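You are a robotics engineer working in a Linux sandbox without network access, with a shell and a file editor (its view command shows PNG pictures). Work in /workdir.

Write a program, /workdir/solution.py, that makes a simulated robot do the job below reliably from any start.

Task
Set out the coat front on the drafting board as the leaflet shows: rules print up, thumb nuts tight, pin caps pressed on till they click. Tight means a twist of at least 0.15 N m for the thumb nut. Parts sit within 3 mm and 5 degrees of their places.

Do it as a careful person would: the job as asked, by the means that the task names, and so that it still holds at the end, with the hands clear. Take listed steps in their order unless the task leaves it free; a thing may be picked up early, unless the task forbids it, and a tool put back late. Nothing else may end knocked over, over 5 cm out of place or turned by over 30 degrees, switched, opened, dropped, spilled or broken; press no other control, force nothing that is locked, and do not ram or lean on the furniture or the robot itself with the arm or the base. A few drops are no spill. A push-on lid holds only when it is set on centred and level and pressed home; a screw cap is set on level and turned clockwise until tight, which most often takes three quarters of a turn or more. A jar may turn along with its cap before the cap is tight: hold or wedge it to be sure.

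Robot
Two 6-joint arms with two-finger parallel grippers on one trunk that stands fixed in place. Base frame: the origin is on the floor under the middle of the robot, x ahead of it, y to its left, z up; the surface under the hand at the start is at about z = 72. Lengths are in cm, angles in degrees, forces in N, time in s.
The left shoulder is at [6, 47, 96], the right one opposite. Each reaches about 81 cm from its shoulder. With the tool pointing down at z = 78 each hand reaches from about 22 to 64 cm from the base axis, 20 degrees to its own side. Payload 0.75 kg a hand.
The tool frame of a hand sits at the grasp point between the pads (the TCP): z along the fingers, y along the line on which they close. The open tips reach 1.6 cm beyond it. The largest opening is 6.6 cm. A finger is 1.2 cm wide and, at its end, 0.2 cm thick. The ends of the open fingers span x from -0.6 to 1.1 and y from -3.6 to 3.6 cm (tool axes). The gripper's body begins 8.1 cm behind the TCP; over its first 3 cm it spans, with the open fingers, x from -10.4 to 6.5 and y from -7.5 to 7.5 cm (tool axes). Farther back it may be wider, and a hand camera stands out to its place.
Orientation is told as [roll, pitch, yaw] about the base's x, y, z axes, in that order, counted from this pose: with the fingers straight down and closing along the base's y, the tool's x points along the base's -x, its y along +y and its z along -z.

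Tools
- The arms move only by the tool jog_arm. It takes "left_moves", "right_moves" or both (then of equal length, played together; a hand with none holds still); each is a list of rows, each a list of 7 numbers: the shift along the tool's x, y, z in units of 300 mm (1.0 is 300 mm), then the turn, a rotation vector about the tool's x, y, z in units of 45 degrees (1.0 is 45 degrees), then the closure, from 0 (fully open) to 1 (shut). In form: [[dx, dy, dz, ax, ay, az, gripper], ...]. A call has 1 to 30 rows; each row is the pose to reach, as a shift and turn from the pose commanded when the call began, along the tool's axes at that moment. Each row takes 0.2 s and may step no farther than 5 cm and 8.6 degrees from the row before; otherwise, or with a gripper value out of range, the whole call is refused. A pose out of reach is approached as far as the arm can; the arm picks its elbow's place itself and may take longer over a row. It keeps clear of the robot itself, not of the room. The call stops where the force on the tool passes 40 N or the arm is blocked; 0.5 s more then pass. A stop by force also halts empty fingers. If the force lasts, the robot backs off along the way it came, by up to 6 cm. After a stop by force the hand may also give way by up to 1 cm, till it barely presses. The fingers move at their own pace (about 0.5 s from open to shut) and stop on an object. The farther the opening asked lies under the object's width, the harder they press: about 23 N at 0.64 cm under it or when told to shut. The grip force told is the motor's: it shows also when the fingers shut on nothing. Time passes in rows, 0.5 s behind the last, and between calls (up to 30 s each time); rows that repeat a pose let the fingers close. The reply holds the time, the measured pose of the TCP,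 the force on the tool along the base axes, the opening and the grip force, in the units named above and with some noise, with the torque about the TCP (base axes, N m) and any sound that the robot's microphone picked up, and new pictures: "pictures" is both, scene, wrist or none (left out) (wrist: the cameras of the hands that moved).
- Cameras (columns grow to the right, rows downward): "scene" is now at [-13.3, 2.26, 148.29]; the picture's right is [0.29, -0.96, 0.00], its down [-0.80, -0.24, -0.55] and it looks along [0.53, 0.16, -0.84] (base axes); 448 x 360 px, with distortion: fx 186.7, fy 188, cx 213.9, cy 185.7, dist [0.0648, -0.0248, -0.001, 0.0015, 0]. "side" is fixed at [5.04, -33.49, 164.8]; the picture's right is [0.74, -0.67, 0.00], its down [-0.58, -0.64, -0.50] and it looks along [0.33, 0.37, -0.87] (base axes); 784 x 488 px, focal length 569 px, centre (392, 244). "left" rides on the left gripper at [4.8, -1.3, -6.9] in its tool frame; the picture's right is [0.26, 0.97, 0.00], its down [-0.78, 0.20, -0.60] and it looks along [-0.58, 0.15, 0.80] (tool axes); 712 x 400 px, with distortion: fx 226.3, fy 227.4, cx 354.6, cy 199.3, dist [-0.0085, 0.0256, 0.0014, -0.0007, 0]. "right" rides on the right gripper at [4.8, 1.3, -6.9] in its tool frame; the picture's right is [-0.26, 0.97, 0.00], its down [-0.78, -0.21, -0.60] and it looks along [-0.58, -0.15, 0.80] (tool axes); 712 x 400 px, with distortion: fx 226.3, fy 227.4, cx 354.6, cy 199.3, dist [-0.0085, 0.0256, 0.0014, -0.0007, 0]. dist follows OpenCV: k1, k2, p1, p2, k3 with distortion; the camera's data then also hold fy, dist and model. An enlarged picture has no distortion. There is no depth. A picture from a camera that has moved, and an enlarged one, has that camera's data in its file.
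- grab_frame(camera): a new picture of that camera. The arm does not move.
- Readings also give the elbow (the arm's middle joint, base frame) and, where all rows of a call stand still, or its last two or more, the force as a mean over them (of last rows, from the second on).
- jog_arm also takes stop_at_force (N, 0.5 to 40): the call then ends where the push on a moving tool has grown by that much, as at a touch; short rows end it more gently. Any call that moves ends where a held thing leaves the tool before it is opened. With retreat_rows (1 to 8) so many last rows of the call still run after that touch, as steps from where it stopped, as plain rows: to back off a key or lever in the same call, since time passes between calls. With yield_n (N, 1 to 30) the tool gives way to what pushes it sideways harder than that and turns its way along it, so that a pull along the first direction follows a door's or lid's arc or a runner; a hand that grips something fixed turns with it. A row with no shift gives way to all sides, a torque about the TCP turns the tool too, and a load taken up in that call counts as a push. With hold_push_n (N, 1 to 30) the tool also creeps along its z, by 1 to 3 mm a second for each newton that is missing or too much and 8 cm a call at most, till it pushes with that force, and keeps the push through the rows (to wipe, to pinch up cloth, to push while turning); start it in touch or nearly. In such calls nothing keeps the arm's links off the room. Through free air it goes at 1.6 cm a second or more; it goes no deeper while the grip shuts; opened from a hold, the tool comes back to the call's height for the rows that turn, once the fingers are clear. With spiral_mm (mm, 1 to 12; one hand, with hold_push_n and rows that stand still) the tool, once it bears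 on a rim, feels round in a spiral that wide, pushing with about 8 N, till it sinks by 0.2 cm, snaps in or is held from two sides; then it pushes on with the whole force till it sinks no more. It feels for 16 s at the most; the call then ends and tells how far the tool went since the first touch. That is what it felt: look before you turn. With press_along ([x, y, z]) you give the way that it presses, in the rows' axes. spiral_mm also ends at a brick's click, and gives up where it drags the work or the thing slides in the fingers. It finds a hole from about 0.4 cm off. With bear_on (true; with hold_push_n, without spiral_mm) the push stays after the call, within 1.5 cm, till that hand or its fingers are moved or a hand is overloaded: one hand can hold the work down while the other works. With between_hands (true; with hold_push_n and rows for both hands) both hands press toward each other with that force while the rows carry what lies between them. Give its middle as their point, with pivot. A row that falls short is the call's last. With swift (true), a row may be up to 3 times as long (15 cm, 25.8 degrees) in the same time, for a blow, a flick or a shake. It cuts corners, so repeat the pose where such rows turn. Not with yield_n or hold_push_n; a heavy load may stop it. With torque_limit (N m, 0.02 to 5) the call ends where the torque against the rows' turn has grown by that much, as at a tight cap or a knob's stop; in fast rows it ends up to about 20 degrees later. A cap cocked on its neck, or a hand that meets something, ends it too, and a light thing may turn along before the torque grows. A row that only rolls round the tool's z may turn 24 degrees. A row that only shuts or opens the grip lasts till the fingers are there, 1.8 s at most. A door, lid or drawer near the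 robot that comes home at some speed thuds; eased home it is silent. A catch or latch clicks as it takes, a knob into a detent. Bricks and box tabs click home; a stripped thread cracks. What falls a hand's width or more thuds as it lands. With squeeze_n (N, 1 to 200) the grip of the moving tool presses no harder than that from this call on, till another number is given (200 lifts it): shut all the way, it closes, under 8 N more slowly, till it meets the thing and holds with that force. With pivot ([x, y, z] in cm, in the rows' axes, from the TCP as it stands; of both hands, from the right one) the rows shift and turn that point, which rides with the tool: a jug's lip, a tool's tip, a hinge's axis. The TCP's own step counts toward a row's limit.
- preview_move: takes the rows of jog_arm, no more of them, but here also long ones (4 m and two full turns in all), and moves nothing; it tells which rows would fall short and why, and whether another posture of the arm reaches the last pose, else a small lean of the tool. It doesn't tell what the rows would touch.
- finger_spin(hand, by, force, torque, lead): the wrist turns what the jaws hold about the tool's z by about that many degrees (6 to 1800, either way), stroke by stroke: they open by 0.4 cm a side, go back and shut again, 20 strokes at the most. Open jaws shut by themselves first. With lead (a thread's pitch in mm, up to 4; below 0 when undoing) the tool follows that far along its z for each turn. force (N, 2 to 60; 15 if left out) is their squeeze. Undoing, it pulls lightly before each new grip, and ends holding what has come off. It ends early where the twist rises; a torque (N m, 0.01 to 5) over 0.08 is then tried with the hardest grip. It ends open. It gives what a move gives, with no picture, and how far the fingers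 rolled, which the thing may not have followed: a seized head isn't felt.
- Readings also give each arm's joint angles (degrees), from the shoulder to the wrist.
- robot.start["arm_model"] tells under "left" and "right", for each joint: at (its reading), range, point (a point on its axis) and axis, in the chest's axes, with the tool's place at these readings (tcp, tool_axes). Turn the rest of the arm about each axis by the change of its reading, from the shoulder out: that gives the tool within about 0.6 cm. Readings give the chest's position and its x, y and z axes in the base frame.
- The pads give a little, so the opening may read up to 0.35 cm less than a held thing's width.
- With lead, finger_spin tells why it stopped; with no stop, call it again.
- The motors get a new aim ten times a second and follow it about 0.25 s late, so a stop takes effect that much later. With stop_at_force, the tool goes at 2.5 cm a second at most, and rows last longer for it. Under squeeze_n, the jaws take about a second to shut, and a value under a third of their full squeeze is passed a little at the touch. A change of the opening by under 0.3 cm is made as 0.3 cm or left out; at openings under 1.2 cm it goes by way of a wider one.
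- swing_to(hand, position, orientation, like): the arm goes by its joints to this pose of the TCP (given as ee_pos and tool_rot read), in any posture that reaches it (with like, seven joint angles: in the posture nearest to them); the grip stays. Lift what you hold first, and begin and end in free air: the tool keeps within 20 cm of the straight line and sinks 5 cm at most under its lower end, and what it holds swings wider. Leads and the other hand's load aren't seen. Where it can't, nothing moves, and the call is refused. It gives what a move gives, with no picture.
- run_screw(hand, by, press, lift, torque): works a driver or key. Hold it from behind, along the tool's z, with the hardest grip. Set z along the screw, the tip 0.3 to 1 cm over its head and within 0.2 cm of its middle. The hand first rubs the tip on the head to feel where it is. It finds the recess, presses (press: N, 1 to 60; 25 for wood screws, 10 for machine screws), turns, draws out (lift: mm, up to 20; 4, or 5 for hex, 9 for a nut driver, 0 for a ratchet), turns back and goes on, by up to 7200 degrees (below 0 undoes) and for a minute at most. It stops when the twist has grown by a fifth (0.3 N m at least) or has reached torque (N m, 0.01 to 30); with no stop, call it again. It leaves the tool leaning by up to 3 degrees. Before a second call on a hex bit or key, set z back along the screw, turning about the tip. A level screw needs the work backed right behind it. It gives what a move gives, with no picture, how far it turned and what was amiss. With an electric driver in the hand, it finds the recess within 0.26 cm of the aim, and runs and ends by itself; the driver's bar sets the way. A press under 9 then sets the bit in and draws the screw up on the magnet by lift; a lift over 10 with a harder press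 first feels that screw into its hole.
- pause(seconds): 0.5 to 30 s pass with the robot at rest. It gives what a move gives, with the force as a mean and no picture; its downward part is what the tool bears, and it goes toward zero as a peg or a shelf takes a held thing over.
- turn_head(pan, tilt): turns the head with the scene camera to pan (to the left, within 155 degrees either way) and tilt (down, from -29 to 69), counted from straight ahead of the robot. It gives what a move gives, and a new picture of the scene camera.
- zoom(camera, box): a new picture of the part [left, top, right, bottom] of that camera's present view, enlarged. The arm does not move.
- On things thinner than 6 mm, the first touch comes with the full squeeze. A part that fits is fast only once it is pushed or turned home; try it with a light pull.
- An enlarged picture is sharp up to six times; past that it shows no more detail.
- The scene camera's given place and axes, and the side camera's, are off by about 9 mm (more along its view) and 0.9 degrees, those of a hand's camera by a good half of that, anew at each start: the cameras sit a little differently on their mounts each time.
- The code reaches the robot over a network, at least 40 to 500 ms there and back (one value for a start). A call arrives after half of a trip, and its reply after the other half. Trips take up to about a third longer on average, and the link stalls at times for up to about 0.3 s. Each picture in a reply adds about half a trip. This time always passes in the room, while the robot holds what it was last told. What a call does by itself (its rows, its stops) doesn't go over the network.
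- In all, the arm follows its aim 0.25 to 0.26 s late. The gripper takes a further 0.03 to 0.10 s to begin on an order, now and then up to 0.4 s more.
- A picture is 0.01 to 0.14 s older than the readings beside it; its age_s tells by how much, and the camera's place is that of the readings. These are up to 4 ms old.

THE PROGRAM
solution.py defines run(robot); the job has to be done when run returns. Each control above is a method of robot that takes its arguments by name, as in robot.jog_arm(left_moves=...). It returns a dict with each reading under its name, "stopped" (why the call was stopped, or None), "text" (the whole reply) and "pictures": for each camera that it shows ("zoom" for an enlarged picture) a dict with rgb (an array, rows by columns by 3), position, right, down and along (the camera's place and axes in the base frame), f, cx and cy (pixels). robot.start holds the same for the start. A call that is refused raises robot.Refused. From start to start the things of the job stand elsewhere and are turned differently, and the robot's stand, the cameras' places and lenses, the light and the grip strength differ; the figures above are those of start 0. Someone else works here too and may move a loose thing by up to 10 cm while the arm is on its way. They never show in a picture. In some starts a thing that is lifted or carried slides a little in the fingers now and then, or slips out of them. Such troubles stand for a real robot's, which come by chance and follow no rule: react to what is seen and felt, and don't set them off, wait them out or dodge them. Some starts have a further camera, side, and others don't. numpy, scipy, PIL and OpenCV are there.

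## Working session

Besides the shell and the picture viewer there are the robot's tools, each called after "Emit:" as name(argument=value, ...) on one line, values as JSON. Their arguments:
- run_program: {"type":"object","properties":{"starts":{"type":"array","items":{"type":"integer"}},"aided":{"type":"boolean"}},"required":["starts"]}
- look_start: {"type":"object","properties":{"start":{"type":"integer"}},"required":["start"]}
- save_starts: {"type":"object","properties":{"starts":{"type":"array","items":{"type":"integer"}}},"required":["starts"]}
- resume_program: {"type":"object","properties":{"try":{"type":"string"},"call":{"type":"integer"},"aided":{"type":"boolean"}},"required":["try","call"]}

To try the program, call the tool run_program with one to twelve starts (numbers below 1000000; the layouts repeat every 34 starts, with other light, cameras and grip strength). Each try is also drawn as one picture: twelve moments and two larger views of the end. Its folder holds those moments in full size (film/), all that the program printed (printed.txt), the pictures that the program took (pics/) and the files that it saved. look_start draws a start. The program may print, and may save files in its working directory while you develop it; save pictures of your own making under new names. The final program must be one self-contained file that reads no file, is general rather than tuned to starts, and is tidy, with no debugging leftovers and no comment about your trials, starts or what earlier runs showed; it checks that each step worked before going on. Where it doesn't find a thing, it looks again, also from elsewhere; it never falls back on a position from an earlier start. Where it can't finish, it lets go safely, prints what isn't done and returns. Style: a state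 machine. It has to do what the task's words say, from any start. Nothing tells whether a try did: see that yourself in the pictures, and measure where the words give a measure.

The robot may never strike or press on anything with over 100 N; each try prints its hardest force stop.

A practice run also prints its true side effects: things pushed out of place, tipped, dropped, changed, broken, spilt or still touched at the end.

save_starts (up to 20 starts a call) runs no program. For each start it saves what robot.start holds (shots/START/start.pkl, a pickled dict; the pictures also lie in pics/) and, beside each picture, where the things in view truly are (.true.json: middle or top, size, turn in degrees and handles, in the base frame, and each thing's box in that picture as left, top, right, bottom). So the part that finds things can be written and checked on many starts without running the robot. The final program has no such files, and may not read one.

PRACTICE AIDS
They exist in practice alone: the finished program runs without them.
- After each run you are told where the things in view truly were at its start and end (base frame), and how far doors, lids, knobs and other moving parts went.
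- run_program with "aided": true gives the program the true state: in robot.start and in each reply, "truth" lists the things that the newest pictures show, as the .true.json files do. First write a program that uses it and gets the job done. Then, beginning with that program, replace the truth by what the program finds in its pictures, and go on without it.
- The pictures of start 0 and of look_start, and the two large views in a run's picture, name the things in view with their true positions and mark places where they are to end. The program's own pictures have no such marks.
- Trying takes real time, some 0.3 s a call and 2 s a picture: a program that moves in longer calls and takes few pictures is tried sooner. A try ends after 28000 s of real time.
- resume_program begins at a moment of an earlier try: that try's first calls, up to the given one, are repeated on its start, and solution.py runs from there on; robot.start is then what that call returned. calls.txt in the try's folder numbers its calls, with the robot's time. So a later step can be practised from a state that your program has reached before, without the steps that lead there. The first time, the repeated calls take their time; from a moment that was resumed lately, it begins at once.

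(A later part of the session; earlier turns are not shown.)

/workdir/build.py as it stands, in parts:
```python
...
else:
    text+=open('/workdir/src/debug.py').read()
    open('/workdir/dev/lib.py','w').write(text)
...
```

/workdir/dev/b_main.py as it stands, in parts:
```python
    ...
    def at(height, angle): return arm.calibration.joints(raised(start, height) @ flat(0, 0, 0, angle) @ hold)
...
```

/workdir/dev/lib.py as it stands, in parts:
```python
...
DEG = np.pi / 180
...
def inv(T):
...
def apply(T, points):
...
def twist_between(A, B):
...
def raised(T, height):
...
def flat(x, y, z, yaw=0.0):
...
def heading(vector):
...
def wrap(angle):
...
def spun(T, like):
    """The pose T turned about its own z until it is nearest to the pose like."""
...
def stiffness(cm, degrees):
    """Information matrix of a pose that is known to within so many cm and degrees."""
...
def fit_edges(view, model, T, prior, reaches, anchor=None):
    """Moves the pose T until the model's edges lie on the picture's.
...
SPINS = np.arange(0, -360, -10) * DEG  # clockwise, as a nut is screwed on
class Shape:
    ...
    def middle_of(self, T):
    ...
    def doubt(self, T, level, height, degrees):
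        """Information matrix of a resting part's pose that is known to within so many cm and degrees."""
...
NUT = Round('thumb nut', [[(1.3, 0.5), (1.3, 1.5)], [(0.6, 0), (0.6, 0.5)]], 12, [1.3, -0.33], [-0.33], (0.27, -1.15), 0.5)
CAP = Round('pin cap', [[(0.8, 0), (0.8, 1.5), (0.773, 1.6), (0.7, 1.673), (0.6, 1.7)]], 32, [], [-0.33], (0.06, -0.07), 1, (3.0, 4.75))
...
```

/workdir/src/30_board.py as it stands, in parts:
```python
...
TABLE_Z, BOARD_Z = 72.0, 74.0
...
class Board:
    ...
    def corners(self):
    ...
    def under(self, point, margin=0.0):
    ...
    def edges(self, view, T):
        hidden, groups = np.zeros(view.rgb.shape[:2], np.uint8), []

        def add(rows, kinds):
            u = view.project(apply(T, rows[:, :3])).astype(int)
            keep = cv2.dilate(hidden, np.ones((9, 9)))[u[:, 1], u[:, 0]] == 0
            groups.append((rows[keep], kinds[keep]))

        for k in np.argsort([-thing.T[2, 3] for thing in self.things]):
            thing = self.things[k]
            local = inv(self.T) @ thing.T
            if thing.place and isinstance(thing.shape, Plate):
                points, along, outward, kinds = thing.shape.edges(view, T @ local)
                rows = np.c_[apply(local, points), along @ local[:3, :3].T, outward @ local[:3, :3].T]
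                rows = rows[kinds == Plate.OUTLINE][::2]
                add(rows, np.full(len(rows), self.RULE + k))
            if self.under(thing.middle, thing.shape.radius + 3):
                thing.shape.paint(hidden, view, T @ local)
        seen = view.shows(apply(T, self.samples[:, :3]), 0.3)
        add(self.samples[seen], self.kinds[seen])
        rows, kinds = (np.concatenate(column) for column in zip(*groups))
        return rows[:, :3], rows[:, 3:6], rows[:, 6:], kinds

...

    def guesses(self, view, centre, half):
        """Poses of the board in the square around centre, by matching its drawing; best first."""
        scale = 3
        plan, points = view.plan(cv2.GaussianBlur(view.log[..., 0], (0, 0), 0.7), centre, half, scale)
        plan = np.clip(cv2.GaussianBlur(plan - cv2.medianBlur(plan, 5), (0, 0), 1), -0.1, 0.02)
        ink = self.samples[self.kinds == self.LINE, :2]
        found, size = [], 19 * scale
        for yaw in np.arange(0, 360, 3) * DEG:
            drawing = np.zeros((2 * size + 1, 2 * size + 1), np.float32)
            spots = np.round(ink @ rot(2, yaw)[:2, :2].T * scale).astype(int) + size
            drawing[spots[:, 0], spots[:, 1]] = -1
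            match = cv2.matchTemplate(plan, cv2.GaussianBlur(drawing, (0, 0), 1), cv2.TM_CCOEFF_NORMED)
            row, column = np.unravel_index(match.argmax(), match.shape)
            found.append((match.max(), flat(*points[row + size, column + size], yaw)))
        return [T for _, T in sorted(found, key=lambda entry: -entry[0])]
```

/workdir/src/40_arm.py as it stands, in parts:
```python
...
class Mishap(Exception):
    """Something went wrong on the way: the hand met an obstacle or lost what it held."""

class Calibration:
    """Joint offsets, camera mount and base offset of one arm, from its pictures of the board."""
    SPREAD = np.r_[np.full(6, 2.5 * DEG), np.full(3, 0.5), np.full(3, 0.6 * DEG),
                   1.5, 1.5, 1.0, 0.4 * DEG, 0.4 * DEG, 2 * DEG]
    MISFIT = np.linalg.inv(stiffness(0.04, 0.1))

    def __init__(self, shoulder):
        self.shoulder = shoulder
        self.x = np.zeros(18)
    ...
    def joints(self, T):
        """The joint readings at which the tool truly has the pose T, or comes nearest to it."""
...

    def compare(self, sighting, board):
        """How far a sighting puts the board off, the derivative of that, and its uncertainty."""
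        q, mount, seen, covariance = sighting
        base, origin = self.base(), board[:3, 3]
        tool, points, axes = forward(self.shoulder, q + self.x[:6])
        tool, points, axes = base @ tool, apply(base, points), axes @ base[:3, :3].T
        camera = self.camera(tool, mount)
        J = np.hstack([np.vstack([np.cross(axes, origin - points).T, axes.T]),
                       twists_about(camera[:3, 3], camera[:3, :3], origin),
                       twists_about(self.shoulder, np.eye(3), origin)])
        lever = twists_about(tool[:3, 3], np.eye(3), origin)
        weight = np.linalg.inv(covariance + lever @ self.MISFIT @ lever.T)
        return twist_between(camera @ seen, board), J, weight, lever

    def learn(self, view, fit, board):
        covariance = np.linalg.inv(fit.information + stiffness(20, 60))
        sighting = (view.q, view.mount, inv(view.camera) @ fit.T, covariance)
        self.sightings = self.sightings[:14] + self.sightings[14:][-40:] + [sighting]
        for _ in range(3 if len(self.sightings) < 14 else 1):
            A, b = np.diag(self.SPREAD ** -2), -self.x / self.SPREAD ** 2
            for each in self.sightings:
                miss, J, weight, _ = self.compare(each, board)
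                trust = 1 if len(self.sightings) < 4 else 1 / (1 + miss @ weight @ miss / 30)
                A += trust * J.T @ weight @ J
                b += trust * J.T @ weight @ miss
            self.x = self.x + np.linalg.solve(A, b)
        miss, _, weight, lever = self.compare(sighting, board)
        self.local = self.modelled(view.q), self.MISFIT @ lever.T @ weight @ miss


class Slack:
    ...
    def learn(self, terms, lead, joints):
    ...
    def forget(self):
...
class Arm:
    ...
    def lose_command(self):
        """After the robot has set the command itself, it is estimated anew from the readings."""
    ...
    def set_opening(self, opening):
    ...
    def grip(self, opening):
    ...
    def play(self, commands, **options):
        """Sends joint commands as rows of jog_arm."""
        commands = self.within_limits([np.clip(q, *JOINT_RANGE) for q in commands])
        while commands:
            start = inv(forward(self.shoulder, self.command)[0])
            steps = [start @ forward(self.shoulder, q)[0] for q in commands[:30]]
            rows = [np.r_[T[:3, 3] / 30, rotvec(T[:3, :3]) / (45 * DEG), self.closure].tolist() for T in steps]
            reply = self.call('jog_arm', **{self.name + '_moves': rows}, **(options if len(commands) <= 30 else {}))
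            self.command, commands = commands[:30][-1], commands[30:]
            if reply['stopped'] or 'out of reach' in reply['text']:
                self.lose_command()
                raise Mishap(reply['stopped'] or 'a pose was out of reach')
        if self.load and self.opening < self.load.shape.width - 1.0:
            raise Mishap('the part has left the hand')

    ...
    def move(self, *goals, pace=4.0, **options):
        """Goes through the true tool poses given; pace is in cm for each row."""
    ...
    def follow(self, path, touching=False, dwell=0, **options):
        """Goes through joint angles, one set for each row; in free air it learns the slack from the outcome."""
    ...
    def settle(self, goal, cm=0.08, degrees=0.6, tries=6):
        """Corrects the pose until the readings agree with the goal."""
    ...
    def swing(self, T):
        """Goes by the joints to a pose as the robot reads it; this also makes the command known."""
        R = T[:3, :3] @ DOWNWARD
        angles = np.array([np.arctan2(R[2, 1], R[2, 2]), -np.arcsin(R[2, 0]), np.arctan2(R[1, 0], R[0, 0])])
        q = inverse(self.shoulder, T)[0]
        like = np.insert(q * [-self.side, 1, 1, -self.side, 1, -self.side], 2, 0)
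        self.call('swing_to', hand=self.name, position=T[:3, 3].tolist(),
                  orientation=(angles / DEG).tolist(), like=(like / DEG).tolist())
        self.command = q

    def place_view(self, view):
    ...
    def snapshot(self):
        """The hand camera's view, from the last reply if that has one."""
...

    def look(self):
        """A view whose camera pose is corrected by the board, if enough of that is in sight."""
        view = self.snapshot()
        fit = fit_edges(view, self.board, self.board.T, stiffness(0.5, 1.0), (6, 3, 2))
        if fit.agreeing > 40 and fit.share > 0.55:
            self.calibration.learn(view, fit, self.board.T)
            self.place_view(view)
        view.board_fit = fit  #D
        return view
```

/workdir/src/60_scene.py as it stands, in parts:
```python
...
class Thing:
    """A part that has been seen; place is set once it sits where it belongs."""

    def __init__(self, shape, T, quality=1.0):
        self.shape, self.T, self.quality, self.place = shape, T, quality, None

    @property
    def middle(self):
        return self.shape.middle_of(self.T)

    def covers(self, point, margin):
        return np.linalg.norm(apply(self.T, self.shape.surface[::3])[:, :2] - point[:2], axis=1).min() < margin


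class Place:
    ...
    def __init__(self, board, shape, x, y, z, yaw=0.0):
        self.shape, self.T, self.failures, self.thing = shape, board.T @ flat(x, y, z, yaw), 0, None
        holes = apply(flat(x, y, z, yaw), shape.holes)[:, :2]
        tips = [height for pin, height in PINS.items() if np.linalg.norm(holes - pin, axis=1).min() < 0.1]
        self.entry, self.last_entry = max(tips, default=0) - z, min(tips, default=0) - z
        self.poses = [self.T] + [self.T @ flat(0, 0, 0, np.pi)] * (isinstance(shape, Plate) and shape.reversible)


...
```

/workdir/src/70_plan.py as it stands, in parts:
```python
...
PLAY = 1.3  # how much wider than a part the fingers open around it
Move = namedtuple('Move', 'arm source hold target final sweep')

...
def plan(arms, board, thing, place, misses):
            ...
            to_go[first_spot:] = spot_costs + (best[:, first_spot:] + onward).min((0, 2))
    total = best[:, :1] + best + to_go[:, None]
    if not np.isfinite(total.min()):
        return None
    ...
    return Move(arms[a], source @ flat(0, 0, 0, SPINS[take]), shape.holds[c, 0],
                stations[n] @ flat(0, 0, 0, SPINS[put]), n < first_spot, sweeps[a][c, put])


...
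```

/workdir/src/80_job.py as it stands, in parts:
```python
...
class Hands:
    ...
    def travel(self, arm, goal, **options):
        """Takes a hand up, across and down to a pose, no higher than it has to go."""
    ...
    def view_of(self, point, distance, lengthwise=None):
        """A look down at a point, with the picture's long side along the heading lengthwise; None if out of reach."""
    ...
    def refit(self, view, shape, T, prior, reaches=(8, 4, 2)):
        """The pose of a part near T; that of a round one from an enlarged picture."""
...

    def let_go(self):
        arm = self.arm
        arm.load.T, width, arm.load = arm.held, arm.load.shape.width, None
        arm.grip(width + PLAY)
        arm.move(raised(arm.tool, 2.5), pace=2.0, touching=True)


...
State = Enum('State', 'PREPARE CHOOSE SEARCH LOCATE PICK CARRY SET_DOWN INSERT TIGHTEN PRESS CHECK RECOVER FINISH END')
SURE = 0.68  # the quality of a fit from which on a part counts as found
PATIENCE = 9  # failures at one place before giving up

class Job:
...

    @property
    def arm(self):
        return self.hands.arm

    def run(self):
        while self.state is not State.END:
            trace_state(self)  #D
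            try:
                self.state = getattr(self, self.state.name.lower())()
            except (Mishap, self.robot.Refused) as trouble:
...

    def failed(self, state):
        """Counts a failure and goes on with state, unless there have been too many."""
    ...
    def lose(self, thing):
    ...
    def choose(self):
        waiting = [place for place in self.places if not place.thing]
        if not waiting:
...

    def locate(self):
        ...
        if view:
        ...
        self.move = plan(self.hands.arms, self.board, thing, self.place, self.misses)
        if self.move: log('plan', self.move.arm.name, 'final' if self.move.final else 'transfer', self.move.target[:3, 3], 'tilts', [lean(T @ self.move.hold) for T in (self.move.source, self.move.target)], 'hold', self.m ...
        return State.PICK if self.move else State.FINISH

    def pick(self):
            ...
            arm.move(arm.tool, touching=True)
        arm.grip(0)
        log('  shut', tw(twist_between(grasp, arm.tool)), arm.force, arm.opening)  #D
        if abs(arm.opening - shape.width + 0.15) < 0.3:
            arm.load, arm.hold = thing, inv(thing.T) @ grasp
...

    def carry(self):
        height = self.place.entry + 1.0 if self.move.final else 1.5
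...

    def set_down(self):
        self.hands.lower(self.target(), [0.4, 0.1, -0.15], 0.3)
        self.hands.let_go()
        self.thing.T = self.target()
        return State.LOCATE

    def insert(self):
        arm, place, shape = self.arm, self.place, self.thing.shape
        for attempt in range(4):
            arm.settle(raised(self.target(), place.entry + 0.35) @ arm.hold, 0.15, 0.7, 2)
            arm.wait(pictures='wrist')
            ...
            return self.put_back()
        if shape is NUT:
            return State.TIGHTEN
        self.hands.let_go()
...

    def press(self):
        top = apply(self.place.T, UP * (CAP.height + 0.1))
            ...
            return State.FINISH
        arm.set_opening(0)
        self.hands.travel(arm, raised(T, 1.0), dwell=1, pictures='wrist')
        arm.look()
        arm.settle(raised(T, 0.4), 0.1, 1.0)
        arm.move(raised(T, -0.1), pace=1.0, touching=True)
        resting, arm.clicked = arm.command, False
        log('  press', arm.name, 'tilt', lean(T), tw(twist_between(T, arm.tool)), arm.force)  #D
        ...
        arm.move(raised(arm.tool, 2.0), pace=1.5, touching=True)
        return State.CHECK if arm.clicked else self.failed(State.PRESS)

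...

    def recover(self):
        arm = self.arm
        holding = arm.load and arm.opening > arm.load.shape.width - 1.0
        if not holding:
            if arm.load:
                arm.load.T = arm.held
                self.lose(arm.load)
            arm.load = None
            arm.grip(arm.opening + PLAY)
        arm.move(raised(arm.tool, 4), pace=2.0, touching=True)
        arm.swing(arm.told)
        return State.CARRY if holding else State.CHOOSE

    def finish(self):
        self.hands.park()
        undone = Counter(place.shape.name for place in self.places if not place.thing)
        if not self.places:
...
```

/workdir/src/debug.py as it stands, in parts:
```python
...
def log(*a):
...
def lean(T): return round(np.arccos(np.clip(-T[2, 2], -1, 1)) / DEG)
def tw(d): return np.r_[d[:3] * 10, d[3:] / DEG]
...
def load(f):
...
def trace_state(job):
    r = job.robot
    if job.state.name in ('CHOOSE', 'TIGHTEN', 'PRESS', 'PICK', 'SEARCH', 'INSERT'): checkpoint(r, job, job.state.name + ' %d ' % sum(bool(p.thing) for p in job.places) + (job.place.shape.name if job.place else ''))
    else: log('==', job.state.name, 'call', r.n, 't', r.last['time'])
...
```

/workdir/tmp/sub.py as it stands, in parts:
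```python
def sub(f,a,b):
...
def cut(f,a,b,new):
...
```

```bash
cd /workdir && python3 - <<'EOF'
import sys; sys.path.insert(0,'tmp')
from sub import *
A='src/40_arm.py'
sub(A, '''    def compare(self, sighting, board):
        """How far a sighting puts the board off, the derivative of that, and its uncertainty."""
        q, mount, seen, covariance = sighting
''', '''    def compare(self, sighting):
        """How far a sighting puts the board off, the derivative of that, and its uncertainty."""
        q, mount, seen, covariance, board = sighting
''')
sub(A, "inv(view.camera) @ fit.T, covariance)", "inv(view.camera) @ fit.T, covariance, board)")
sub(A, "self.compare(each, board)", "self.compare(each)")
sub(A, "self.compare(sighting, board)\n", "self.compare(sighting)\n")
sub(A, '''            if reply['stopped'] or 'out of reach' in reply['text']:
                self.lose_command()
                raise Mishap(reply['stopped'] or 'a pose was out of reach')
''', '''            if reply['stopped'] or 'out of reach' in reply['text']:
                self.lose_command()
                raise (Resistance if 'torque' in str(reply['stopped']) else Mishap)(reply['stopped'] or 'a pose was out of reach')
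''')
sub(A, '''class Calibration:''', '''class Resistance(Mishap):
    """A turn has met the torque that it was to stop at."""


class Calibration:''')
sub(A, '''like=(like / DEG).tolist())
''', '''like=(like / DEG).tolist())
        self.slack.forget()
''')
cut(A, '''    def look(self):''', None, '''    def look(self):
        """A view whose camera pose is corrected by the board, if enough of that is in sight."""
        view = self.snapshot()
        fit = self.board.follow(view)
        if fit.agreeing > 40 and fit.share > 0.55:
            self.calibration.learn(view, fit, self.board.T)
            self.place_view(view)
        view.board_fit = fit  #D
        return view
''')
B='src/30_board.py'
sub(B, "if thing.place and isinstance(thing.shape, Plate):", "if thing.place and thing.place.done and isinstance(thing.shape, Plate):")
sub(B, '''    def guesses(self, view, centre, half):''', '''    def follow(self, view):
        """Fits the board in a view; where it has been pushed, it is moved with all that lies on it."""
        fit = fit_edges(view, self, self.T, stiffness(0.5, 1.0), (6, 3, 2))
        if fit.seen > 100 and fit.share < 0.65:
            for guess in [self.T] + self.guesses(view, self.T[:3, 3], 31)[:2]:
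                other = fit_edges(view, self, guess, stiffness(1, 1), (16, 8, 4, 2))
                if other.agreeing > max(100, 1.3 * fit.agreeing) and other.share > 0.65:
                    fit = other
            log('!! board doubted', fit.seen, fit.agreeing, tw(twist_between(self.T, fit.T)))  #D
        T = flat(*fit.T[:2, 3], BOARD_Z, heading(fit.T[:2, 0]))
        change = T @ inv(self.T)
        if fit.agreeing > 100 and fit.share > 0.65 and np.abs(apply(change, self.corners()) - self.corners()).max() > 0.5:
            log('!! BOARD MOVED', fit.seen, fit.agreeing, tw(twist_between(self.T, fit.T)))  #D
            for thing in self.things:
                if self.under(thing.middle):
                    thing.T = change @ thing.T
            self.T = T
        return fit

    def guesses(self, view, centre, half):''')
S='src/60_scene.py'
sub(S, '''        self.shape, self.T, self.failures, self.thing = shape, board.T @ flat(x, y, z, yaw), 0, None
        holes = apply(flat(x, y, z, yaw), shape.holes)[:, :2]
''', '''        self.board, self.shape, self.on_board = board, shape, flat(x, y, z, yaw)
        self.failures, self.fastened, self.done = 0, shape not in (NUT, CAP), False
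        holes = apply(self.on_board, shape.holes)[:, :2]
''')
sub(S, '''        self.poses = [self.T] + [self.T @ flat(0, 0, 0, np.pi)] * (isinstance(shape, Plate) and shape.reversible)
''', '''
    @property
    def T(self):
        return self.board.T @ self.on_board

    @property
    def poses(self):
        return [self.T] + [self.T @ flat(0, 0, 0, np.pi)] * (isinstance(self.shape, Plate) and self.shape.reversible)
''')
sub(S, "place is set once it sits where it belongs", "place is set once it has been put there")
P='src/70_plan.py'
sub(P, "stations[n] @ flat(0, 0, 0, SPINS[put])", "inv(board.T) @ stations[n] @ flat(0, 0, 0, SPINS[put])")
sub(P, "Move = namedtuple('Move', 'arm source hold target final sweep')", "Move = namedtuple('Move', 'arm source hold target final sweep')  # the target is in the board's frame")
J='src/80_job.py'
sub(J, '''    def let_go(self):
        arm = self.arm
        arm.load.T, width, arm.load = arm.held, arm.load.shape.width, None
        arm.grip(width + PLAY)
        arm.move(raised(arm.tool, 2.5), pace=2.0, touching=True)
''', '''    def loosen(self):
        arm = self.arm
        arm.load.T, width, arm.load = arm.held, arm.load.shape.width, None
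        arm.grip(width + PLAY)

    def withdraw(self):
        self.arm.move(raised(self.arm.tool, 2.5), pace=2.0, touching=True)

    def take(self, thing, grasp):
        """Shuts the fingers, which stand around a thing at the pose grasp; False if they don't find it."""
        arm = self.arm
        arm.grip(0)
        log('  shut', tw(twist_between(grasp, arm.tool)), arm.force, arm.opening, arm.reply[arm.name + '_grasp_force'])  #D
        if abs(arm.opening - thing.shape.width + 0.15) < 0.3:
            arm.load, arm.hold = thing, inv(thing.T) @ grasp
        else:
            arm.grip(thing.shape.width + PLAY)
        return arm.load is not None

    def turn_about(self, axis, hold, start, end, **options):
        """Swings the hand about the z of axis from one angle to another, sinking as a nut's thread does."""
        angles = np.linspace(start, end, int(abs(end - start) / (7.3 * DEG)) + 2)[1:]
        self.arm.follow([self.arm.calibration.joints(axis @ flat(0, 0, angle * PITCH, angle) @ hold) for angle in angles], **options)

    def stroke(self, nut, hold, sweep):
        """Turns the held nut clockwise and lets go of it; gives the angle turned, and whether the nut resisted."""
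        arm, resisted = self.arm, False
        try:
            self.turn_about(nut, hold, 0, -sweep, touching=True, torque_limit=TWIST)
        except Resistance:
            resisted = True
        angle = -wrap(heading((inv(nut) @ arm.tool @ inv(hold))[:2, 0]) + sweep / 2) + sweep / 2
        log('  stroke %.0f of %.0f' % (angle / DEG, sweep / DEG), resisted, (inv(nut) @ arm.held)[:3, 3] * 10, arm.force, arm.reply[arm.name + '_ft_torque'], arm.opening, arm.reply.get('heard') or '')  #D
        self.loosen()
        return angle, resisted
''')
sub(J, "PATIENCE = 9 ", "PITCH = 0.1 / (2 * np.pi)  # how far a nut sinks for each radian\nTWIST = 0.18  # N m at which a nut counts as tight\nPATIENCE = 9 ")
sub(J, "waiting = [place for place in self.places if not place.thing]", "waiting = [place for place in self.places if not place.done]")
sub(J, "for place in self.places if not place.thing)", "for place in self.places if not place.done)")
sub('src/debug.py', "bool(p.thing)", "p.done")
sub(J, "self.move.target[:3, 3], 'tilts', [lean(T @ self.move.hold) for T in (self.move.source, self.move.target)]", "self.move.target[:3, 3], 'tilts', [lean(T @ self.move.hold) for T in (self.move.source, self.move.target)]")
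cut(J, '''        arm.grip(0)
        log('  shut', tw(twist_between(grasp, arm.tool)), arm.force, arm.opening)  #D
        if abs(arm.opening - shape.width + 0.15) < 0.3:''', '''    def carry(self):''', '''        taken = self.hands.take(thing, grasp)
        self.hands.withdraw()
        if taken:
            self.move = self.move._replace(source=source)
            return State.CARRY
        self.misses.append(grasp)
        return self.failed(State.LOCATE)

    def target(self):
        """Where the held part is to go; a round one is turned so that the hand comes there as planned."""
        T = self.board.T @ self.move.target
        return spun(T, T @ self.move.hold @ inv(self.arm.hold)) if isinstance(self.thing.shape, Round) else T

    def put_back(self):
        self.misses.append(self.move.source @ self.move.hold)
        self.move = self.move._replace(target=inv(self.board.T) @ self.move.source, final=False)
        return self.failed(State.CARRY)

''')
sub(J, '''        self.hands.let_go()
        self.thing.T = self.target()
''', '''        self.hands.loosen()
        self.hands.withdraw()
        self.thing.T = self.target()
''')
sub(J, '''        for attempt in range(4):
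            arm.settle''', '''        arm.clicked = False
        for attempt in range(4):
            arm.settle''')
cut(J, '''        if shape is NUT:
            return State.TIGHTEN''', '''    def press(self):''', '''        self.thing.place, self.thing.T = place, arm.held
        if shape is NUT:
            return State.TIGHTEN
        self.hands.loosen()
        self.hands.withdraw()
        return State.PRESS if shape is CAP else State.CHECK

    def tighten(self):
        """Screws the nut down stroke by stroke, watching it sink, until it has resisted the twist twice."""
        nut, hands, (arm, _, hold, _, _, sweep) = self.thing, self.hands, self.move
        height = lowest = nut.T[2, 3] - self.place.T[2, 3]
        if not arm.load:
            arm.set_opening(NUT.width + PLAY)
            hands.travel(arm, raised(self.board.T @ self.move.target, height + 2) @ hold)
        unseen = idle = refusals = 0
        while refusals < 2 and idle < (4 if height > 0.08 else 0.7) * np.pi:
            T = raised(self.board.T @ self.move.target, height)
            if not arm.load:
                nut.T = T
                arm.settle(T @ hold, 0.12, 1.0, 3)
                if not hands.take(nut, T @ hold):
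                    break
            bearing = 0.15 * (height > 0.5)
            angle, resisted = hands.stroke(raised(T, -bearing), hold, min(sweep, max(height, 0) / PITCH + 45 * DEG))
            refusals, unseen = (refusals + 1) * resisted, unseen + angle
            nut.T, height = T @ flat(0, 0, -angle * PITCH, -angle), max(height - angle * PITCH, 0)
            if resisted or unseen > (150 if height else 40) * DEG:
                fit = hands.refit(arm.look(), NUT, nut.T, NUT.doubt(nut.T, 0.15, 0.3, 1.5))
                if fit.merit > 0.5:
                    height = fit.T[2, 3] - self.place.T[2, 3]
                lowest, idle = (height, 0) if height < lowest - 0.03 else (lowest, idle + unseen)
                unseen = 0
                log('  sunk to %.2f mm, idle %.0f, merit %.2f' % (height * 10, idle / DEG, fit.merit))  #D
            if refusals < 2:
                hands.turn_about(raised(T, height - T[2, 3] + self.place.T[2, 3] + angle * PITCH), hold, -angle, 0)
        hands.withdraw()
        arm.swing(arm.told)
        self.place.fastened = height < 0.15 and (refusals == 2 or idle >= 0.7 * np.pi)
        return State.CHECK if self.place.fastened else self.failed(State.CHECK)

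''')
sub(J, "resting, arm.clicked = arm.command, False", "resting = arm.command")
sub(J, "        arm.set_opening(0)\n", "        arm.set_opening(0)\n        arm.clicked = False\n")
cut(J, '''        return State.CHECK if arm.clicked else''', '''    def recover(self):''', '''        self.place.fastened = arm.clicked
        return State.CHECK if arm.clicked else self.failed(State.CHECK)

    def check(self):
        place, thing, shape = self.place, self.thing, self.thing.shape
        plate = isinstance(shape, Plate)
        view = self.hands.view_of(shape.middle_of(place.T), 17 if plate else 13, heading(place.T[:2, 0]) if plate else None)
        home = self.board.T @ self.move.target if plate else spun(place.T, thing.T)
        thing.T = raised(home, 0 if place.fastened else np.clip(thing.T[2, 3] - home[2, 3], 0, 0.6))
        fit = self.hands.refit(view, shape, thing.T, shape.doubt(thing.T, 0.15, 0.3, 1.5))
        miss = apply(fit.T, shape.holes) - apply(home, shape.holes)
        log('CHECK', shape.name, '%.2f' % fit.merit, (miss * 10).ravel())  #D
        if fit.merit < 0.5 or np.abs(miss[:, :2]).max() > 0.25 or miss[:, 2].max() > (0.4 if place.fastened else 0.75):
            self.lose(thing)
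            return self.failed(State.SEARCH)
        if not place.fastened:
            thing.T = raised(home, miss[0, 2])
            return State.TIGHTEN if shape is NUT else State.PRESS
        place.done = True
        return State.CHOOSE

''')
cut(J, '''    def recover(self):''', '''    def finish(self):''', '''    def recover(self):
        arm, thing = self.arm, self.thing
        if arm.load and (thing.place or arm.opening < thing.shape.width - 1.0):
            self.hands.loosen()
            if not thing.place:
                self.lose(thing)
        arm.move(raised(arm.tool, 4), pace=2.0, touching=True)
        arm.swing(arm.told)
        if arm.load:
            return State.CARRY
        return State.CHECK if thing and thing.place is self.place and thing in self.things else State.CHOOSE

''')
EOF
python3 build.py
```

```text
1914 lines
```

Emit:
run_program(starts=[0,7,14,2,3,11])

```text
start 0: the program ran to its end; ended at 2765 s after 1647 calls; force stops 0; side effects: none; picture: runs/031_start0/film.png
truly, at the start (base frame, cm): drafting board middle [42.4, 11.6, 74.2], turned 85.0 degrees; long drafting rule middle [44.5, 51.7, 73.8], turned -2.0 degrees; long drafting rule middle [44.2, 46.5, 73.8], turned -2.0 degrees; top line rule middle [43.8, 36.1, 73.8], turned -2.0 degrees; chest line rule middle [51.0, -16.0, 73.8], turned 0.0 degrees; waist line rule middle [51.0, -11.0, 73.8], turned 0.0 degrees; pocket line rule middle [51.0, -21.0, 73.8], turned 0.0 degrees; lapel rule middle [44.0, 41.3, 73.8], turned -2.0 degrees; armhole template middle [51.6, -28.1, 73.8], turned 0.0 degrees; button peg middle [30.1, -31.7, 74.3], turned 168.0 degrees; button peg middle [27.5, -17.6, 73.5], turned 36.0 degrees; thumb nut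 middle [39.5, -11.5, 73.5], turned 90.0 degrees; thumb nut middle [39.5, -17.5, 73.5], turned 90.0 degrees; thumb nut middle [39.5, -23.5, 73.5], turned 90.0 degrees; thumb nut middle [40.9, -28.7, 73.5], turned -175.0 degrees; pin cap middle [34.8, -10.9, 73.6], turned 90.0 degrees
truly, at the end (base frame, cm): drafting board middle [42.3, 11.5, 74.2], turned 85.0 degrees; long drafting rule middle [35.9, 12.5, 74.2], turned 85.0 degrees; long drafting rule middle [48.7, 11.4, 74.2], turned 85.0 degrees; top line rule middle [43.5, 25.0, 74.7], turned 175.0 degrees; chest line rule middle [42.5, 13.6, 74.7], turned 175.0 degrees; waist line rule middle [41.6, 4.5, 74.7], turned -5.0 degrees; pocket line rule middle [41.1, -0.9, 74.7], turned -5.0 degrees; lapel rule middle [46.0, 14.3, 75.2], turned -79.0 degrees; armhole template middle [38.1, 19.7, 75.2], turned 85.0 degrees; button peg middle [16.7, -8.6, 5.4], turned 91.0 degrees; button peg middle [51.7, 8.2, 74.3], turned 135.0 degrees; thumb nut middle [50.0, 24.4, 75.7], turned -77.0 degrees; thumb nut middle [47.6, -1.5, 75.7], turned 59.0 degrees; thumb nut middle [37.0, 25.6, 76.2], turned -79.0 degrees; thumb nut middle [34.7, -0.3, 75.7], turned -30.0 degrees; pin cap middle [48.9, 13.0, 75.9], turned 146.0 degrees
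Not done: 1 x button peg

start 7: the program ran to its end; ended at 2898 s after 1573 calls; force stops 0; side effects: none; picture: runs/031_start7/film.png
truly, at the start (base frame, cm): drafting board middle [40.6, 21.6, 74.2], turned -90.0 degrees; long drafting rule middle [42.6, 59.8, 73.8], turned 2.0 degrees; long drafting rule middle [42.7, 54.7, 73.8], turned 2.0 degrees; top line rule middle [43.0, 44.3, 73.8], turned 2.0 degrees; chest line rule middle [51.0, -6.0, 73.8], turned 0.0 degrees; waist line rule middle [51.0, -1.0, 73.8], turned 0.0 degrees; pocket line rule middle [51.0, -11.0, 73.8], turned 0.0 degrees; lapel rule middle [42.9, 49.5, 73.8], turned 2.0 degrees; armhole template middle [51.6, -18.1, 73.8], turned 0.0 degrees; button peg middle [28.4, -23.4, 73.5], turned -121.0 degrees; button peg middle [27.3, -19.6, 73.5], turned 5.0 degrees; thumb nut middle [39.5, -1.5, 73.5], turned 90.0 degrees; thumb nut middle [38.7, -6.3, 73.5], turned -152.0 degrees; thumb nut middle [39.5, -13.5, 73.5], turned 90.0 degrees; thumb nut middle [40.1, -21.2, 73.5], turned -126.0 degrees; pin cap middle [34.8, -0.9, 73.6], turned 90.0 degrees
truly, at the end (base frame, cm): drafting board middle [40.5, 21.7, 74.2], turned -90.0 degrees; long drafting rule middle [34.1, 21.1, 74.2], turned -90.0 degrees; long drafting rule middle [47.1, 21.1, 74.2], turned -90.0 degrees; top line rule middle [40.5, 8.2, 74.7], turned 0.0 degrees; chest line rule middle [40.5, 19.6, 74.7], turned 180.0 degrees; waist line rule middle [40.6, 28.8, 74.7], turned 180.0 degrees; pocket line rule middle [40.7, 34.2, 74.7], turned 0.0 degrees; lapel rule middle [37.1, 18.6, 75.2], turned -74.0 degrees; armhole template middle [45.5, 13.8, 75.2], turned -91.0 degrees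; button peg middle [30.8, 24.2, 74.3], turned -18.0 degrees; button peg middle [30.8, 30.5, 74.3], turned -178.0 degrees; thumb nut middle [47.1, 34.2, 75.7], turned -159.0 degrees; thumb nut middle [47.0, 8.2, 76.2], turned -89.0 degrees; thumb nut middle [34.1, 34.2, 75.7], turned 166.0 degrees; thumb nut middle [34.0, 8.2, 75.7], turned -8.0 degrees; pin cap middle [47.1, 28.8, 75.9], turned 85.0 degrees
The coat front is set out.

start 14: the program ran to its end; ended at 1914 s after 1030 calls; force stops 0; side effects: none; picture: runs/031_start14/film.png
truly, at the start (base frame, cm): drafting board middle [42.1, 11.2, 74.2], turned -91.0 degrees; long drafting rule middle [42.0, 48.8, 73.8], turned -1.0 degrees; long drafting rule middle [41.9, 43.6, 73.8], turned -1.0 degrees; top line rule middle [41.8, 33.2, 73.8], turned -1.0 degrees; chest line rule middle [51.0, -16.0, 73.8], turned 0.0 degrees; waist line rule middle [51.0, -11.0, 73.8], turned 0.0 degrees; pocket line rule middle [51.0, -21.0, 73.8], turned 0.0 degrees; lapel rule middle [41.9, 38.4, 73.8], turned -1.0 degrees; armhole template middle [51.6, -28.1, 73.8], turned 0.0 degrees; button peg middle [28.1, -24.1, 74.3], turned 29.0 degrees; button peg middle [29.5, -11.6, 74.3], turned 33.0 degrees; thumb nut middle [39.5, -11.5, 73.5], turned 90.0 degrees; thumb nut middle [39.5, -17.5, 73.5], turned 90.0 degrees; thumb nut middle [41.3, -24.8, 73.5], turned 85.0 degrees; thumb nut middle [39.5, -29.5, 73.5], turned 90.0 degrees; pin cap middle [34.8, -10.9, 73.6], turned 90.0 degrees
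truly, at the end (base frame, cm): drafting board middle [42.0, 11.3, 74.2], turned -91.0 degrees; long drafting rule middle [35.6, 10.8, 74.2], turned -91.0 degrees; long drafting rule middle [48.4, 10.7, 74.2], turned -91.0 degrees; top line rule middle [41.8, -2.2, 74.7], turned -2.0 degrees; chest line rule middle [42.0, 9.2, 74.7], turned -1.0 degrees; waist line rule middle [42.2, 18.3, 74.7], turned -1.0 degrees; pocket line rule middle [42.3, 23.7, 74.9], turned -1.0 degrees; lapel rule middle [38.6, 8.2, 75.2], turned -74.0 degrees; armhole template middle [46.9, 3.4, 75.2], turned -91.0 degrees; button peg middle [28.1, -24.1, 74.3], turned 29.0 degrees; button peg middle [29.5, -11.6, 74.3], turned 33.0 degrees; thumb nut middle [48.7, 23.6, 75.8], turned -59.0 degrees; thumb nut middle [48.3, -2.4, 76.2], turned 176.0 degrees; thumb nut middle [35.7, 23.9, 76.0], turned -50.0 degrees; thumb nut middle [39.5, -29.5, 73.5], turned 90.0 degrees; pin cap middle [34.8, -10.9, 73.6], turned 90.0 degrees

start 2: the program ran to its end; ended at 1703 s after 918 calls; force stops 3, the hardest at 40 N; side effects: none; picture: runs/031_start2/film.png
truly, at the start (base frame, cm): drafting board middle [43.7, 12.3, 74.2], turned -6.0 degrees; long drafting rule middle [43.2, 51.2, 73.8], turned -4.0 degrees; long drafting rule middle [42.8, 46.0, 73.8], turned -4.0 degrees; top line rule middle [42.0, 35.6, 73.8], turned -4.0 degrees; chest line rule middle [50.7, -15.0, 73.8], turned -2.0 degrees; waist line rule middle [50.9, -10.1, 73.8], turned -2.0 degrees; pocket line rule middle [50.5, -20.0, 73.8], turned -2.0 degrees; lapel rule middle [42.4, 40.8, 73.8], turned -4.0 degrees; armhole template middle [50.8, -27.1, 73.8], turned -2.0 degrees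; button peg middle [33.6, -21.7, 73.6], turned -79.0 degrees; button peg middle [29.3, -25.7, 74.3], turned -88.0 degrees; thumb nut middle [39.4, -10.1, 73.5], turned 88.0 degrees; thumb nut middle [39.2, -16.1, 73.5], turned 88.0 degrees; thumb nut middle [38.9, -22.1, 73.5], turned 88.0 degrees; thumb nut middle [38.7, -28.1, 73.5], turned 88.0 degrees; pin cap middle [34.7, -9.4, 73.6], turned 88.0 degrees
truly, at the end (base frame, cm): drafting board middle [43.8, 12.2, 74.2], turned -7.0 degrees; long drafting rule middle [43.5, 5.7, 74.2], turned -7.0 degrees; long drafting rule middle [45.1, 18.6, 74.2], turned -7.0 degrees; top line rule middle [57.2, 10.7, 74.7], turned 83.0 degrees; chest line rule middle [45.9, 11.9, 74.7], turned 83.0 degrees; waist line rule middle [36.8, 13.1, 74.7], turned 84.0 degrees; pocket line rule middle [31.5, 13.8, 74.7], turned 83.0 degrees; lapel rule middle [46.6, 8.4, 75.2], turned 10.0 degrees; armhole template middle [52.2, 16.3, 75.2], turned -7.0 degrees; button peg middle [33.6, -21.8, 73.6], turned -79.0 degrees; button peg middle [29.2, -25.8, 74.3], turned -88.0 degrees; thumb nut middle [58.0, 17.1, 76.2], turned 156.0 degrees; thumb nut middle [56.5, 4.2, 75.7], turned -179.0 degrees; thumb nut middle [38.9, -22.3, 73.5], turned 88.0 degrees; thumb nut middle [38.6, -28.3, 73.5], turned 88.0 degrees; pin cap middle [34.7, -9.5, 73.6], turned 88.0 degrees

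start 3: the program ran to its end; ended at 2458 s after 1478 calls; force stops 0; side effects: none; picture: runs/031_start3/film.png
truly, at the start (base frame, cm): drafting board middle [45.5, 16.7, 74.2], turned -96.0 degrees; long drafting rule middle [44.8, 56.5, 73.8], turned -3.0 degrees; long drafting rule middle [44.6, 51.3, 73.8], turned -3.0 degrees; top line rule middle [44.1, 40.9, 73.8], turned -3.0 degrees; chest line rule middle [51.0, -11.0, 73.8], turned 0.0 degrees; waist line rule middle [51.0, -6.0, 73.8], turned 0.0 degrees; pocket line rule middle [51.0, -16.0, 73.8], turned 0.0 degrees; lapel rule middle [44.3, 46.1, 73.8], turned -3.0 degrees; armhole template middle [51.6, -23.1, 73.8], turned 0.0 degrees; button peg middle [27.5, -7.4, 73.5], turned 131.0 degrees; button peg middle [29.8, -33.7, 73.5], turned -63.0 degrees; thumb nut middle [39.5, -6.5, 73.5], turned 90.0 degrees; thumb nut middle [39.5, -12.5, 73.5], turned 90.0 degrees; thumb nut middle [39.5, -18.5, 73.5], turned 90.0 degrees; thumb nut middle [39.5, -24.5, 73.5], turned 90.0 degrees; pin cap middle [34.8, -5.9, 73.6], turned 90.0 degrees
truly, at the end (base frame, cm): drafting board middle [45.4, 16.9, 74.2], turned -95.0 degrees; long drafting rule middle [38.9, 16.9, 74.2], turned -95.0 degrees; long drafting rule middle [51.8, 15.8, 74.2], turned -95.0 degrees; top line rule middle [44.2, 3.4, 74.7], turned -5.0 degrees; chest line rule middle [45.3, 14.7, 74.7], turned 175.0 degrees; waist line rule middle [46.1, 23.8, 74.7], turned -5.0 degrees; pocket line rule middle [46.7, 29.3, 74.7], turned -5.0 degrees; lapel rule middle [41.6, 13.9, 75.2], turned -79.0 degrees; armhole template middle [49.6, 8.6, 75.2], turned -95.0 degrees; button peg middle [36.5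, 26.5, 74.3], turned 62.0 degrees; button peg middle [35.8, 20.3, 75.5], turned 47.0 degrees; thumb nut middle [53.0, 28.7, 75.7], turned -126.0 degrees; thumb nut middle [50.6, 2.8, 76.2], turned 143.0 degrees; thumb nut middle [40.1, 29.9, 75.7], turned 66.0 degrees; thumb nut middle [37.7, 4.0, 75.7], turned 66.0 degrees; pin cap middle [52.5, 23.3, 75.9], turned 111.0 degrees
The coat front is set out.

start 11: the program ran to its end; ended at 1304 s after 750 calls; force stops 6, the hardest at 40 N; side effects: none; picture: runs/031_start11/film.png
truly, at the start (base frame, cm): drafting board middle [44.1, 10.8, 74.2], turned -178.0 degrees; long drafting rule middle [43.2, 46.7, 73.8], turned -3.0 degrees; long drafting rule middle [42.9, 41.5, 73.8], turned -3.0 degrees; top line rule middle [42.4, 31.1, 73.8], turned -3.0 degrees; chest line rule middle [51.0, -21.0, 73.8], turned 0.0 degrees; waist line rule middle [51.0, -16.0, 73.8], turned 0.0 degrees; pocket line rule middle [51.0, -26.0, 73.8], turned 0.0 degrees; lapel rule middle [42.7, 36.3, 73.8], turned -3.0 degrees; armhole template middle [51.6, -33.1, 73.8], turned 0.0 degrees; button peg middle [28.7, -12.6, 73.5], turned 35.0 degrees; button peg middle [28.5, -34.0, 74.3], turned -20.0 degrees; thumb nut middle [39.5, -16.5, 73.5], turned 90.0 degrees; thumb nut middle [39.5, -22.5, 73.5], turned 90.0 degrees; thumb nut middle [39.5, -28.5, 73.5], turned 90.0 degrees; thumb nut middle [39.5, -34.5, 73.5], turned 90.0 degrees; pin cap middle [34.8, -15.9, 73.6], turned 90.0 degrees
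truly, at the end (base frame, cm): drafting board middle [41.7, 13.4, 74.2], turned -173.0 degrees; long drafting rule middle [40.5, 19.9, 74.2], turned -173.0 degrees; long drafting rule middle [42.0, 7.0, 74.2], turned -173.0 degrees; top line rule middle [28.3, 11.9, 74.7], turned -83.0 degrees; chest line rule middle [39.7, 13.1, 74.7], turned 97.0 degrees; waist line rule middle [48.9, 14.2, 74.7], turned 97.0 degrees; pocket line rule middle [54.1, 14.9, 74.7], turned 97.0 degrees; lapel rule middle [38.2, 16.4, 75.2], turned 23.0 degrees; armhole template middle [34.6, 7.6, 75.2], turned -173.0 degrees; button peg middle [28.7, -12.6, 73.5], turned 35.0 degrees; button peg middle [28.5, -34.0, 74.3], turned -20.0 degrees; thumb nut middle [54.9, 8.4, 75.7], turned -139.0 degrees; thumb nut middle [37.9, -25.0, 73.5], turned 86.0 degrees; thumb nut middle [39.5, -28.5, 73.5], turned 90.0 degrees; thumb nut middle [39.5, -34.5, 73.5], turned 90.0 degrees; pin cap middle [34.8, -15.9, 73.6], turned 90.0 degrees
Not done: 4 x thumb nut, 5 x pin cap, 2 x button peg
```

```bash
cd /workdir; for s in 0 7 14 2 3 11; do echo "=== $s"; grep -E "!!|Error|line [0-9]+" runs/031_start$s/out.txt | cut -c1-140 | uniq -c | tail -22; done
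```

```text
=== 0
      1 !! FAILED in CHECK long rule
      1 !! MISHAP stopped in row 3 (left hand): the held thing left the tool; the commanded pose is now the measured one
      1 !! FAILED in PICK long rule
      1 !! FAILED in LOCATE pocket rule
      1 !! MISHAP stopped in row 2 (left hand): the held thing left the tool; the commanded pose is now the measured one
      1 !! FAILED in CARRY thumb nut
      1 !! FAILED in INSERT pin cap
      1 !! FAILED in LOCATE button peg
=== 7
      1 !! FAILED in LOCATE chest rule
      1 !! BOARD MOVED 149 131 [ 0.55  5.57 -2.08  0.42  0.11 -0.03]
      1 !! BOARD MOVED 486 459 [-0.77 -5.36  0.11  0.02 -0.02  0.07]
      2 !! FAILED in LOCATE thumb nut
=== 14
      2 !! FAILED in TIGHTEN thumb nut
      1 !! MISHAP stopped in row 19 (left hand): the held thing left the tool; the commanded pose is now the measured one
      3 !! FAILED in TIGHTEN thumb nut
      1 !! MISHAP stopped in row 20 (left hand): the held thing left the tool; the commanded pose is now the measured one
      3 !! FAILED in TIGHTEN thumb nut
      1 !! MISHAP stopped in row 18 (left hand): the held thing left the tool; the commanded pose is now the measured one
      1 !! FAILED in TIGHTEN thumb nut
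      1 !! MISHAP the part has left the hand
=== 2
      1 !! FAILED in CHECK thumb nut
      1 !! MISHAP stopped in row 3 (left hand): the force on the tool passed its limit at 40 N (the readings are from after the stop); the commanded
      1 !! FAILED in PICK thumb nut
      1 !! MISHAP stopped in row 4 (left hand): the held thing left the tool; the commanded pose is now the measured one
      1 !! FAILED in RECOVER thumb nut
      1 !! FAILED in LOCATE thumb nut
      1 !! MISHAP stopped in row 3 (left hand): the force on the tool passed its limit at 40 N (the readings are from after the stop); the commanded
      1 !! FAILED in PICK thumb nut
      1 !! MISHAP stopped in row 4 (left hand): the held thing left the tool; the commanded pose is now the measured one
      1 !! FAILED in RECOVER thumb nut
      1 !! FAILED in LOCATE thumb nut
      1 !! MISHAP stopped in row 2 (left hand): the force on the tool passed its limit at 40 N (the readings are from after the stop); the commanded
      1 !! FAILED in CARRY thumb nut
      1 !! MISHAP stopped in row 4 (left hand): the held thing left the tool; the commanded pose is now the measured one
      1 !! FAILED in RECOVER thumb nut
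      1 !! MISHAP the part has left the hand
=== 3
      1 !! board doubted 135 87 [-0.42 -0.28 -1.47  0.7  -0.27 -0.21]
=== 11
      1 !! FAILED in CARRY chest rule
      1 !! board doubted 124 68 [ 1.07 -0.29 -0.14 -0.04 -0.23 -0.02]
      1 !! board doubted 123 78 [ 1.07 -0.24  0.87  0.06  0.33 -0.06]
      1 !! board doubted 117 76 [-0.11 -0.02  0.71  0.04  0.33 -0.01]
      1 !! FAILED in CHECK thumb nut
      1 !! MISHAP stopped in row 2 (left hand): the force on the tool passed its limit at 40 N (the readings are from after the stop); the commanded
      1 !! FAILED in CARRY thumb nut
      1 !! MISHAP stopped in row 4 (left hand): the force on the tool passed its limit at 40 N (the readings are from after the stop); the commanded
      1 !! FAILED in RECOVER thumb nut
      1 !! MISHAP stopped in row 4 (left hand): the force on the tool passed its limit at 40 N (the readings are from after the stop); the commanded
      1 !! FAILED in RECOVER thumb nut
      1 !! MISHAP stopped in row 4 (left hand): the force on the tool passed its limit at 40 N (the readings are from after the stop); the commanded
      1 !! FAILED in RECOVER thumb nut
      1 !! MISHAP stopped in row 4 (left hand): the force on the tool passed its limit at 40 N (the readings are from after the stop); the commanded
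      1 !! FAILED in RECOVER thumb nut
      1 !! MISHAP stopped in row 4 (left hand): the force on the tool passed its limit at 40 N (the readings are from after the stop); the commanded
      1 !! FAILED in RECOVER thumb nut
      1 !! MISHAP stopped in row 4 (left hand): the held thing left the tool; the commanded pose is now the measured one
      1 !! FAILED in CARRY thumb nut
      1 !! board doubted 499 430 [-22.84  26.81   0.19  -0.08   0.02   5.09]
      1 !! BOARD MOVED 499 430 [-22.84  26.81   0.19  -0.08   0.02   5.09]
      1 !! FAILED in LOCATE thumb nut
```

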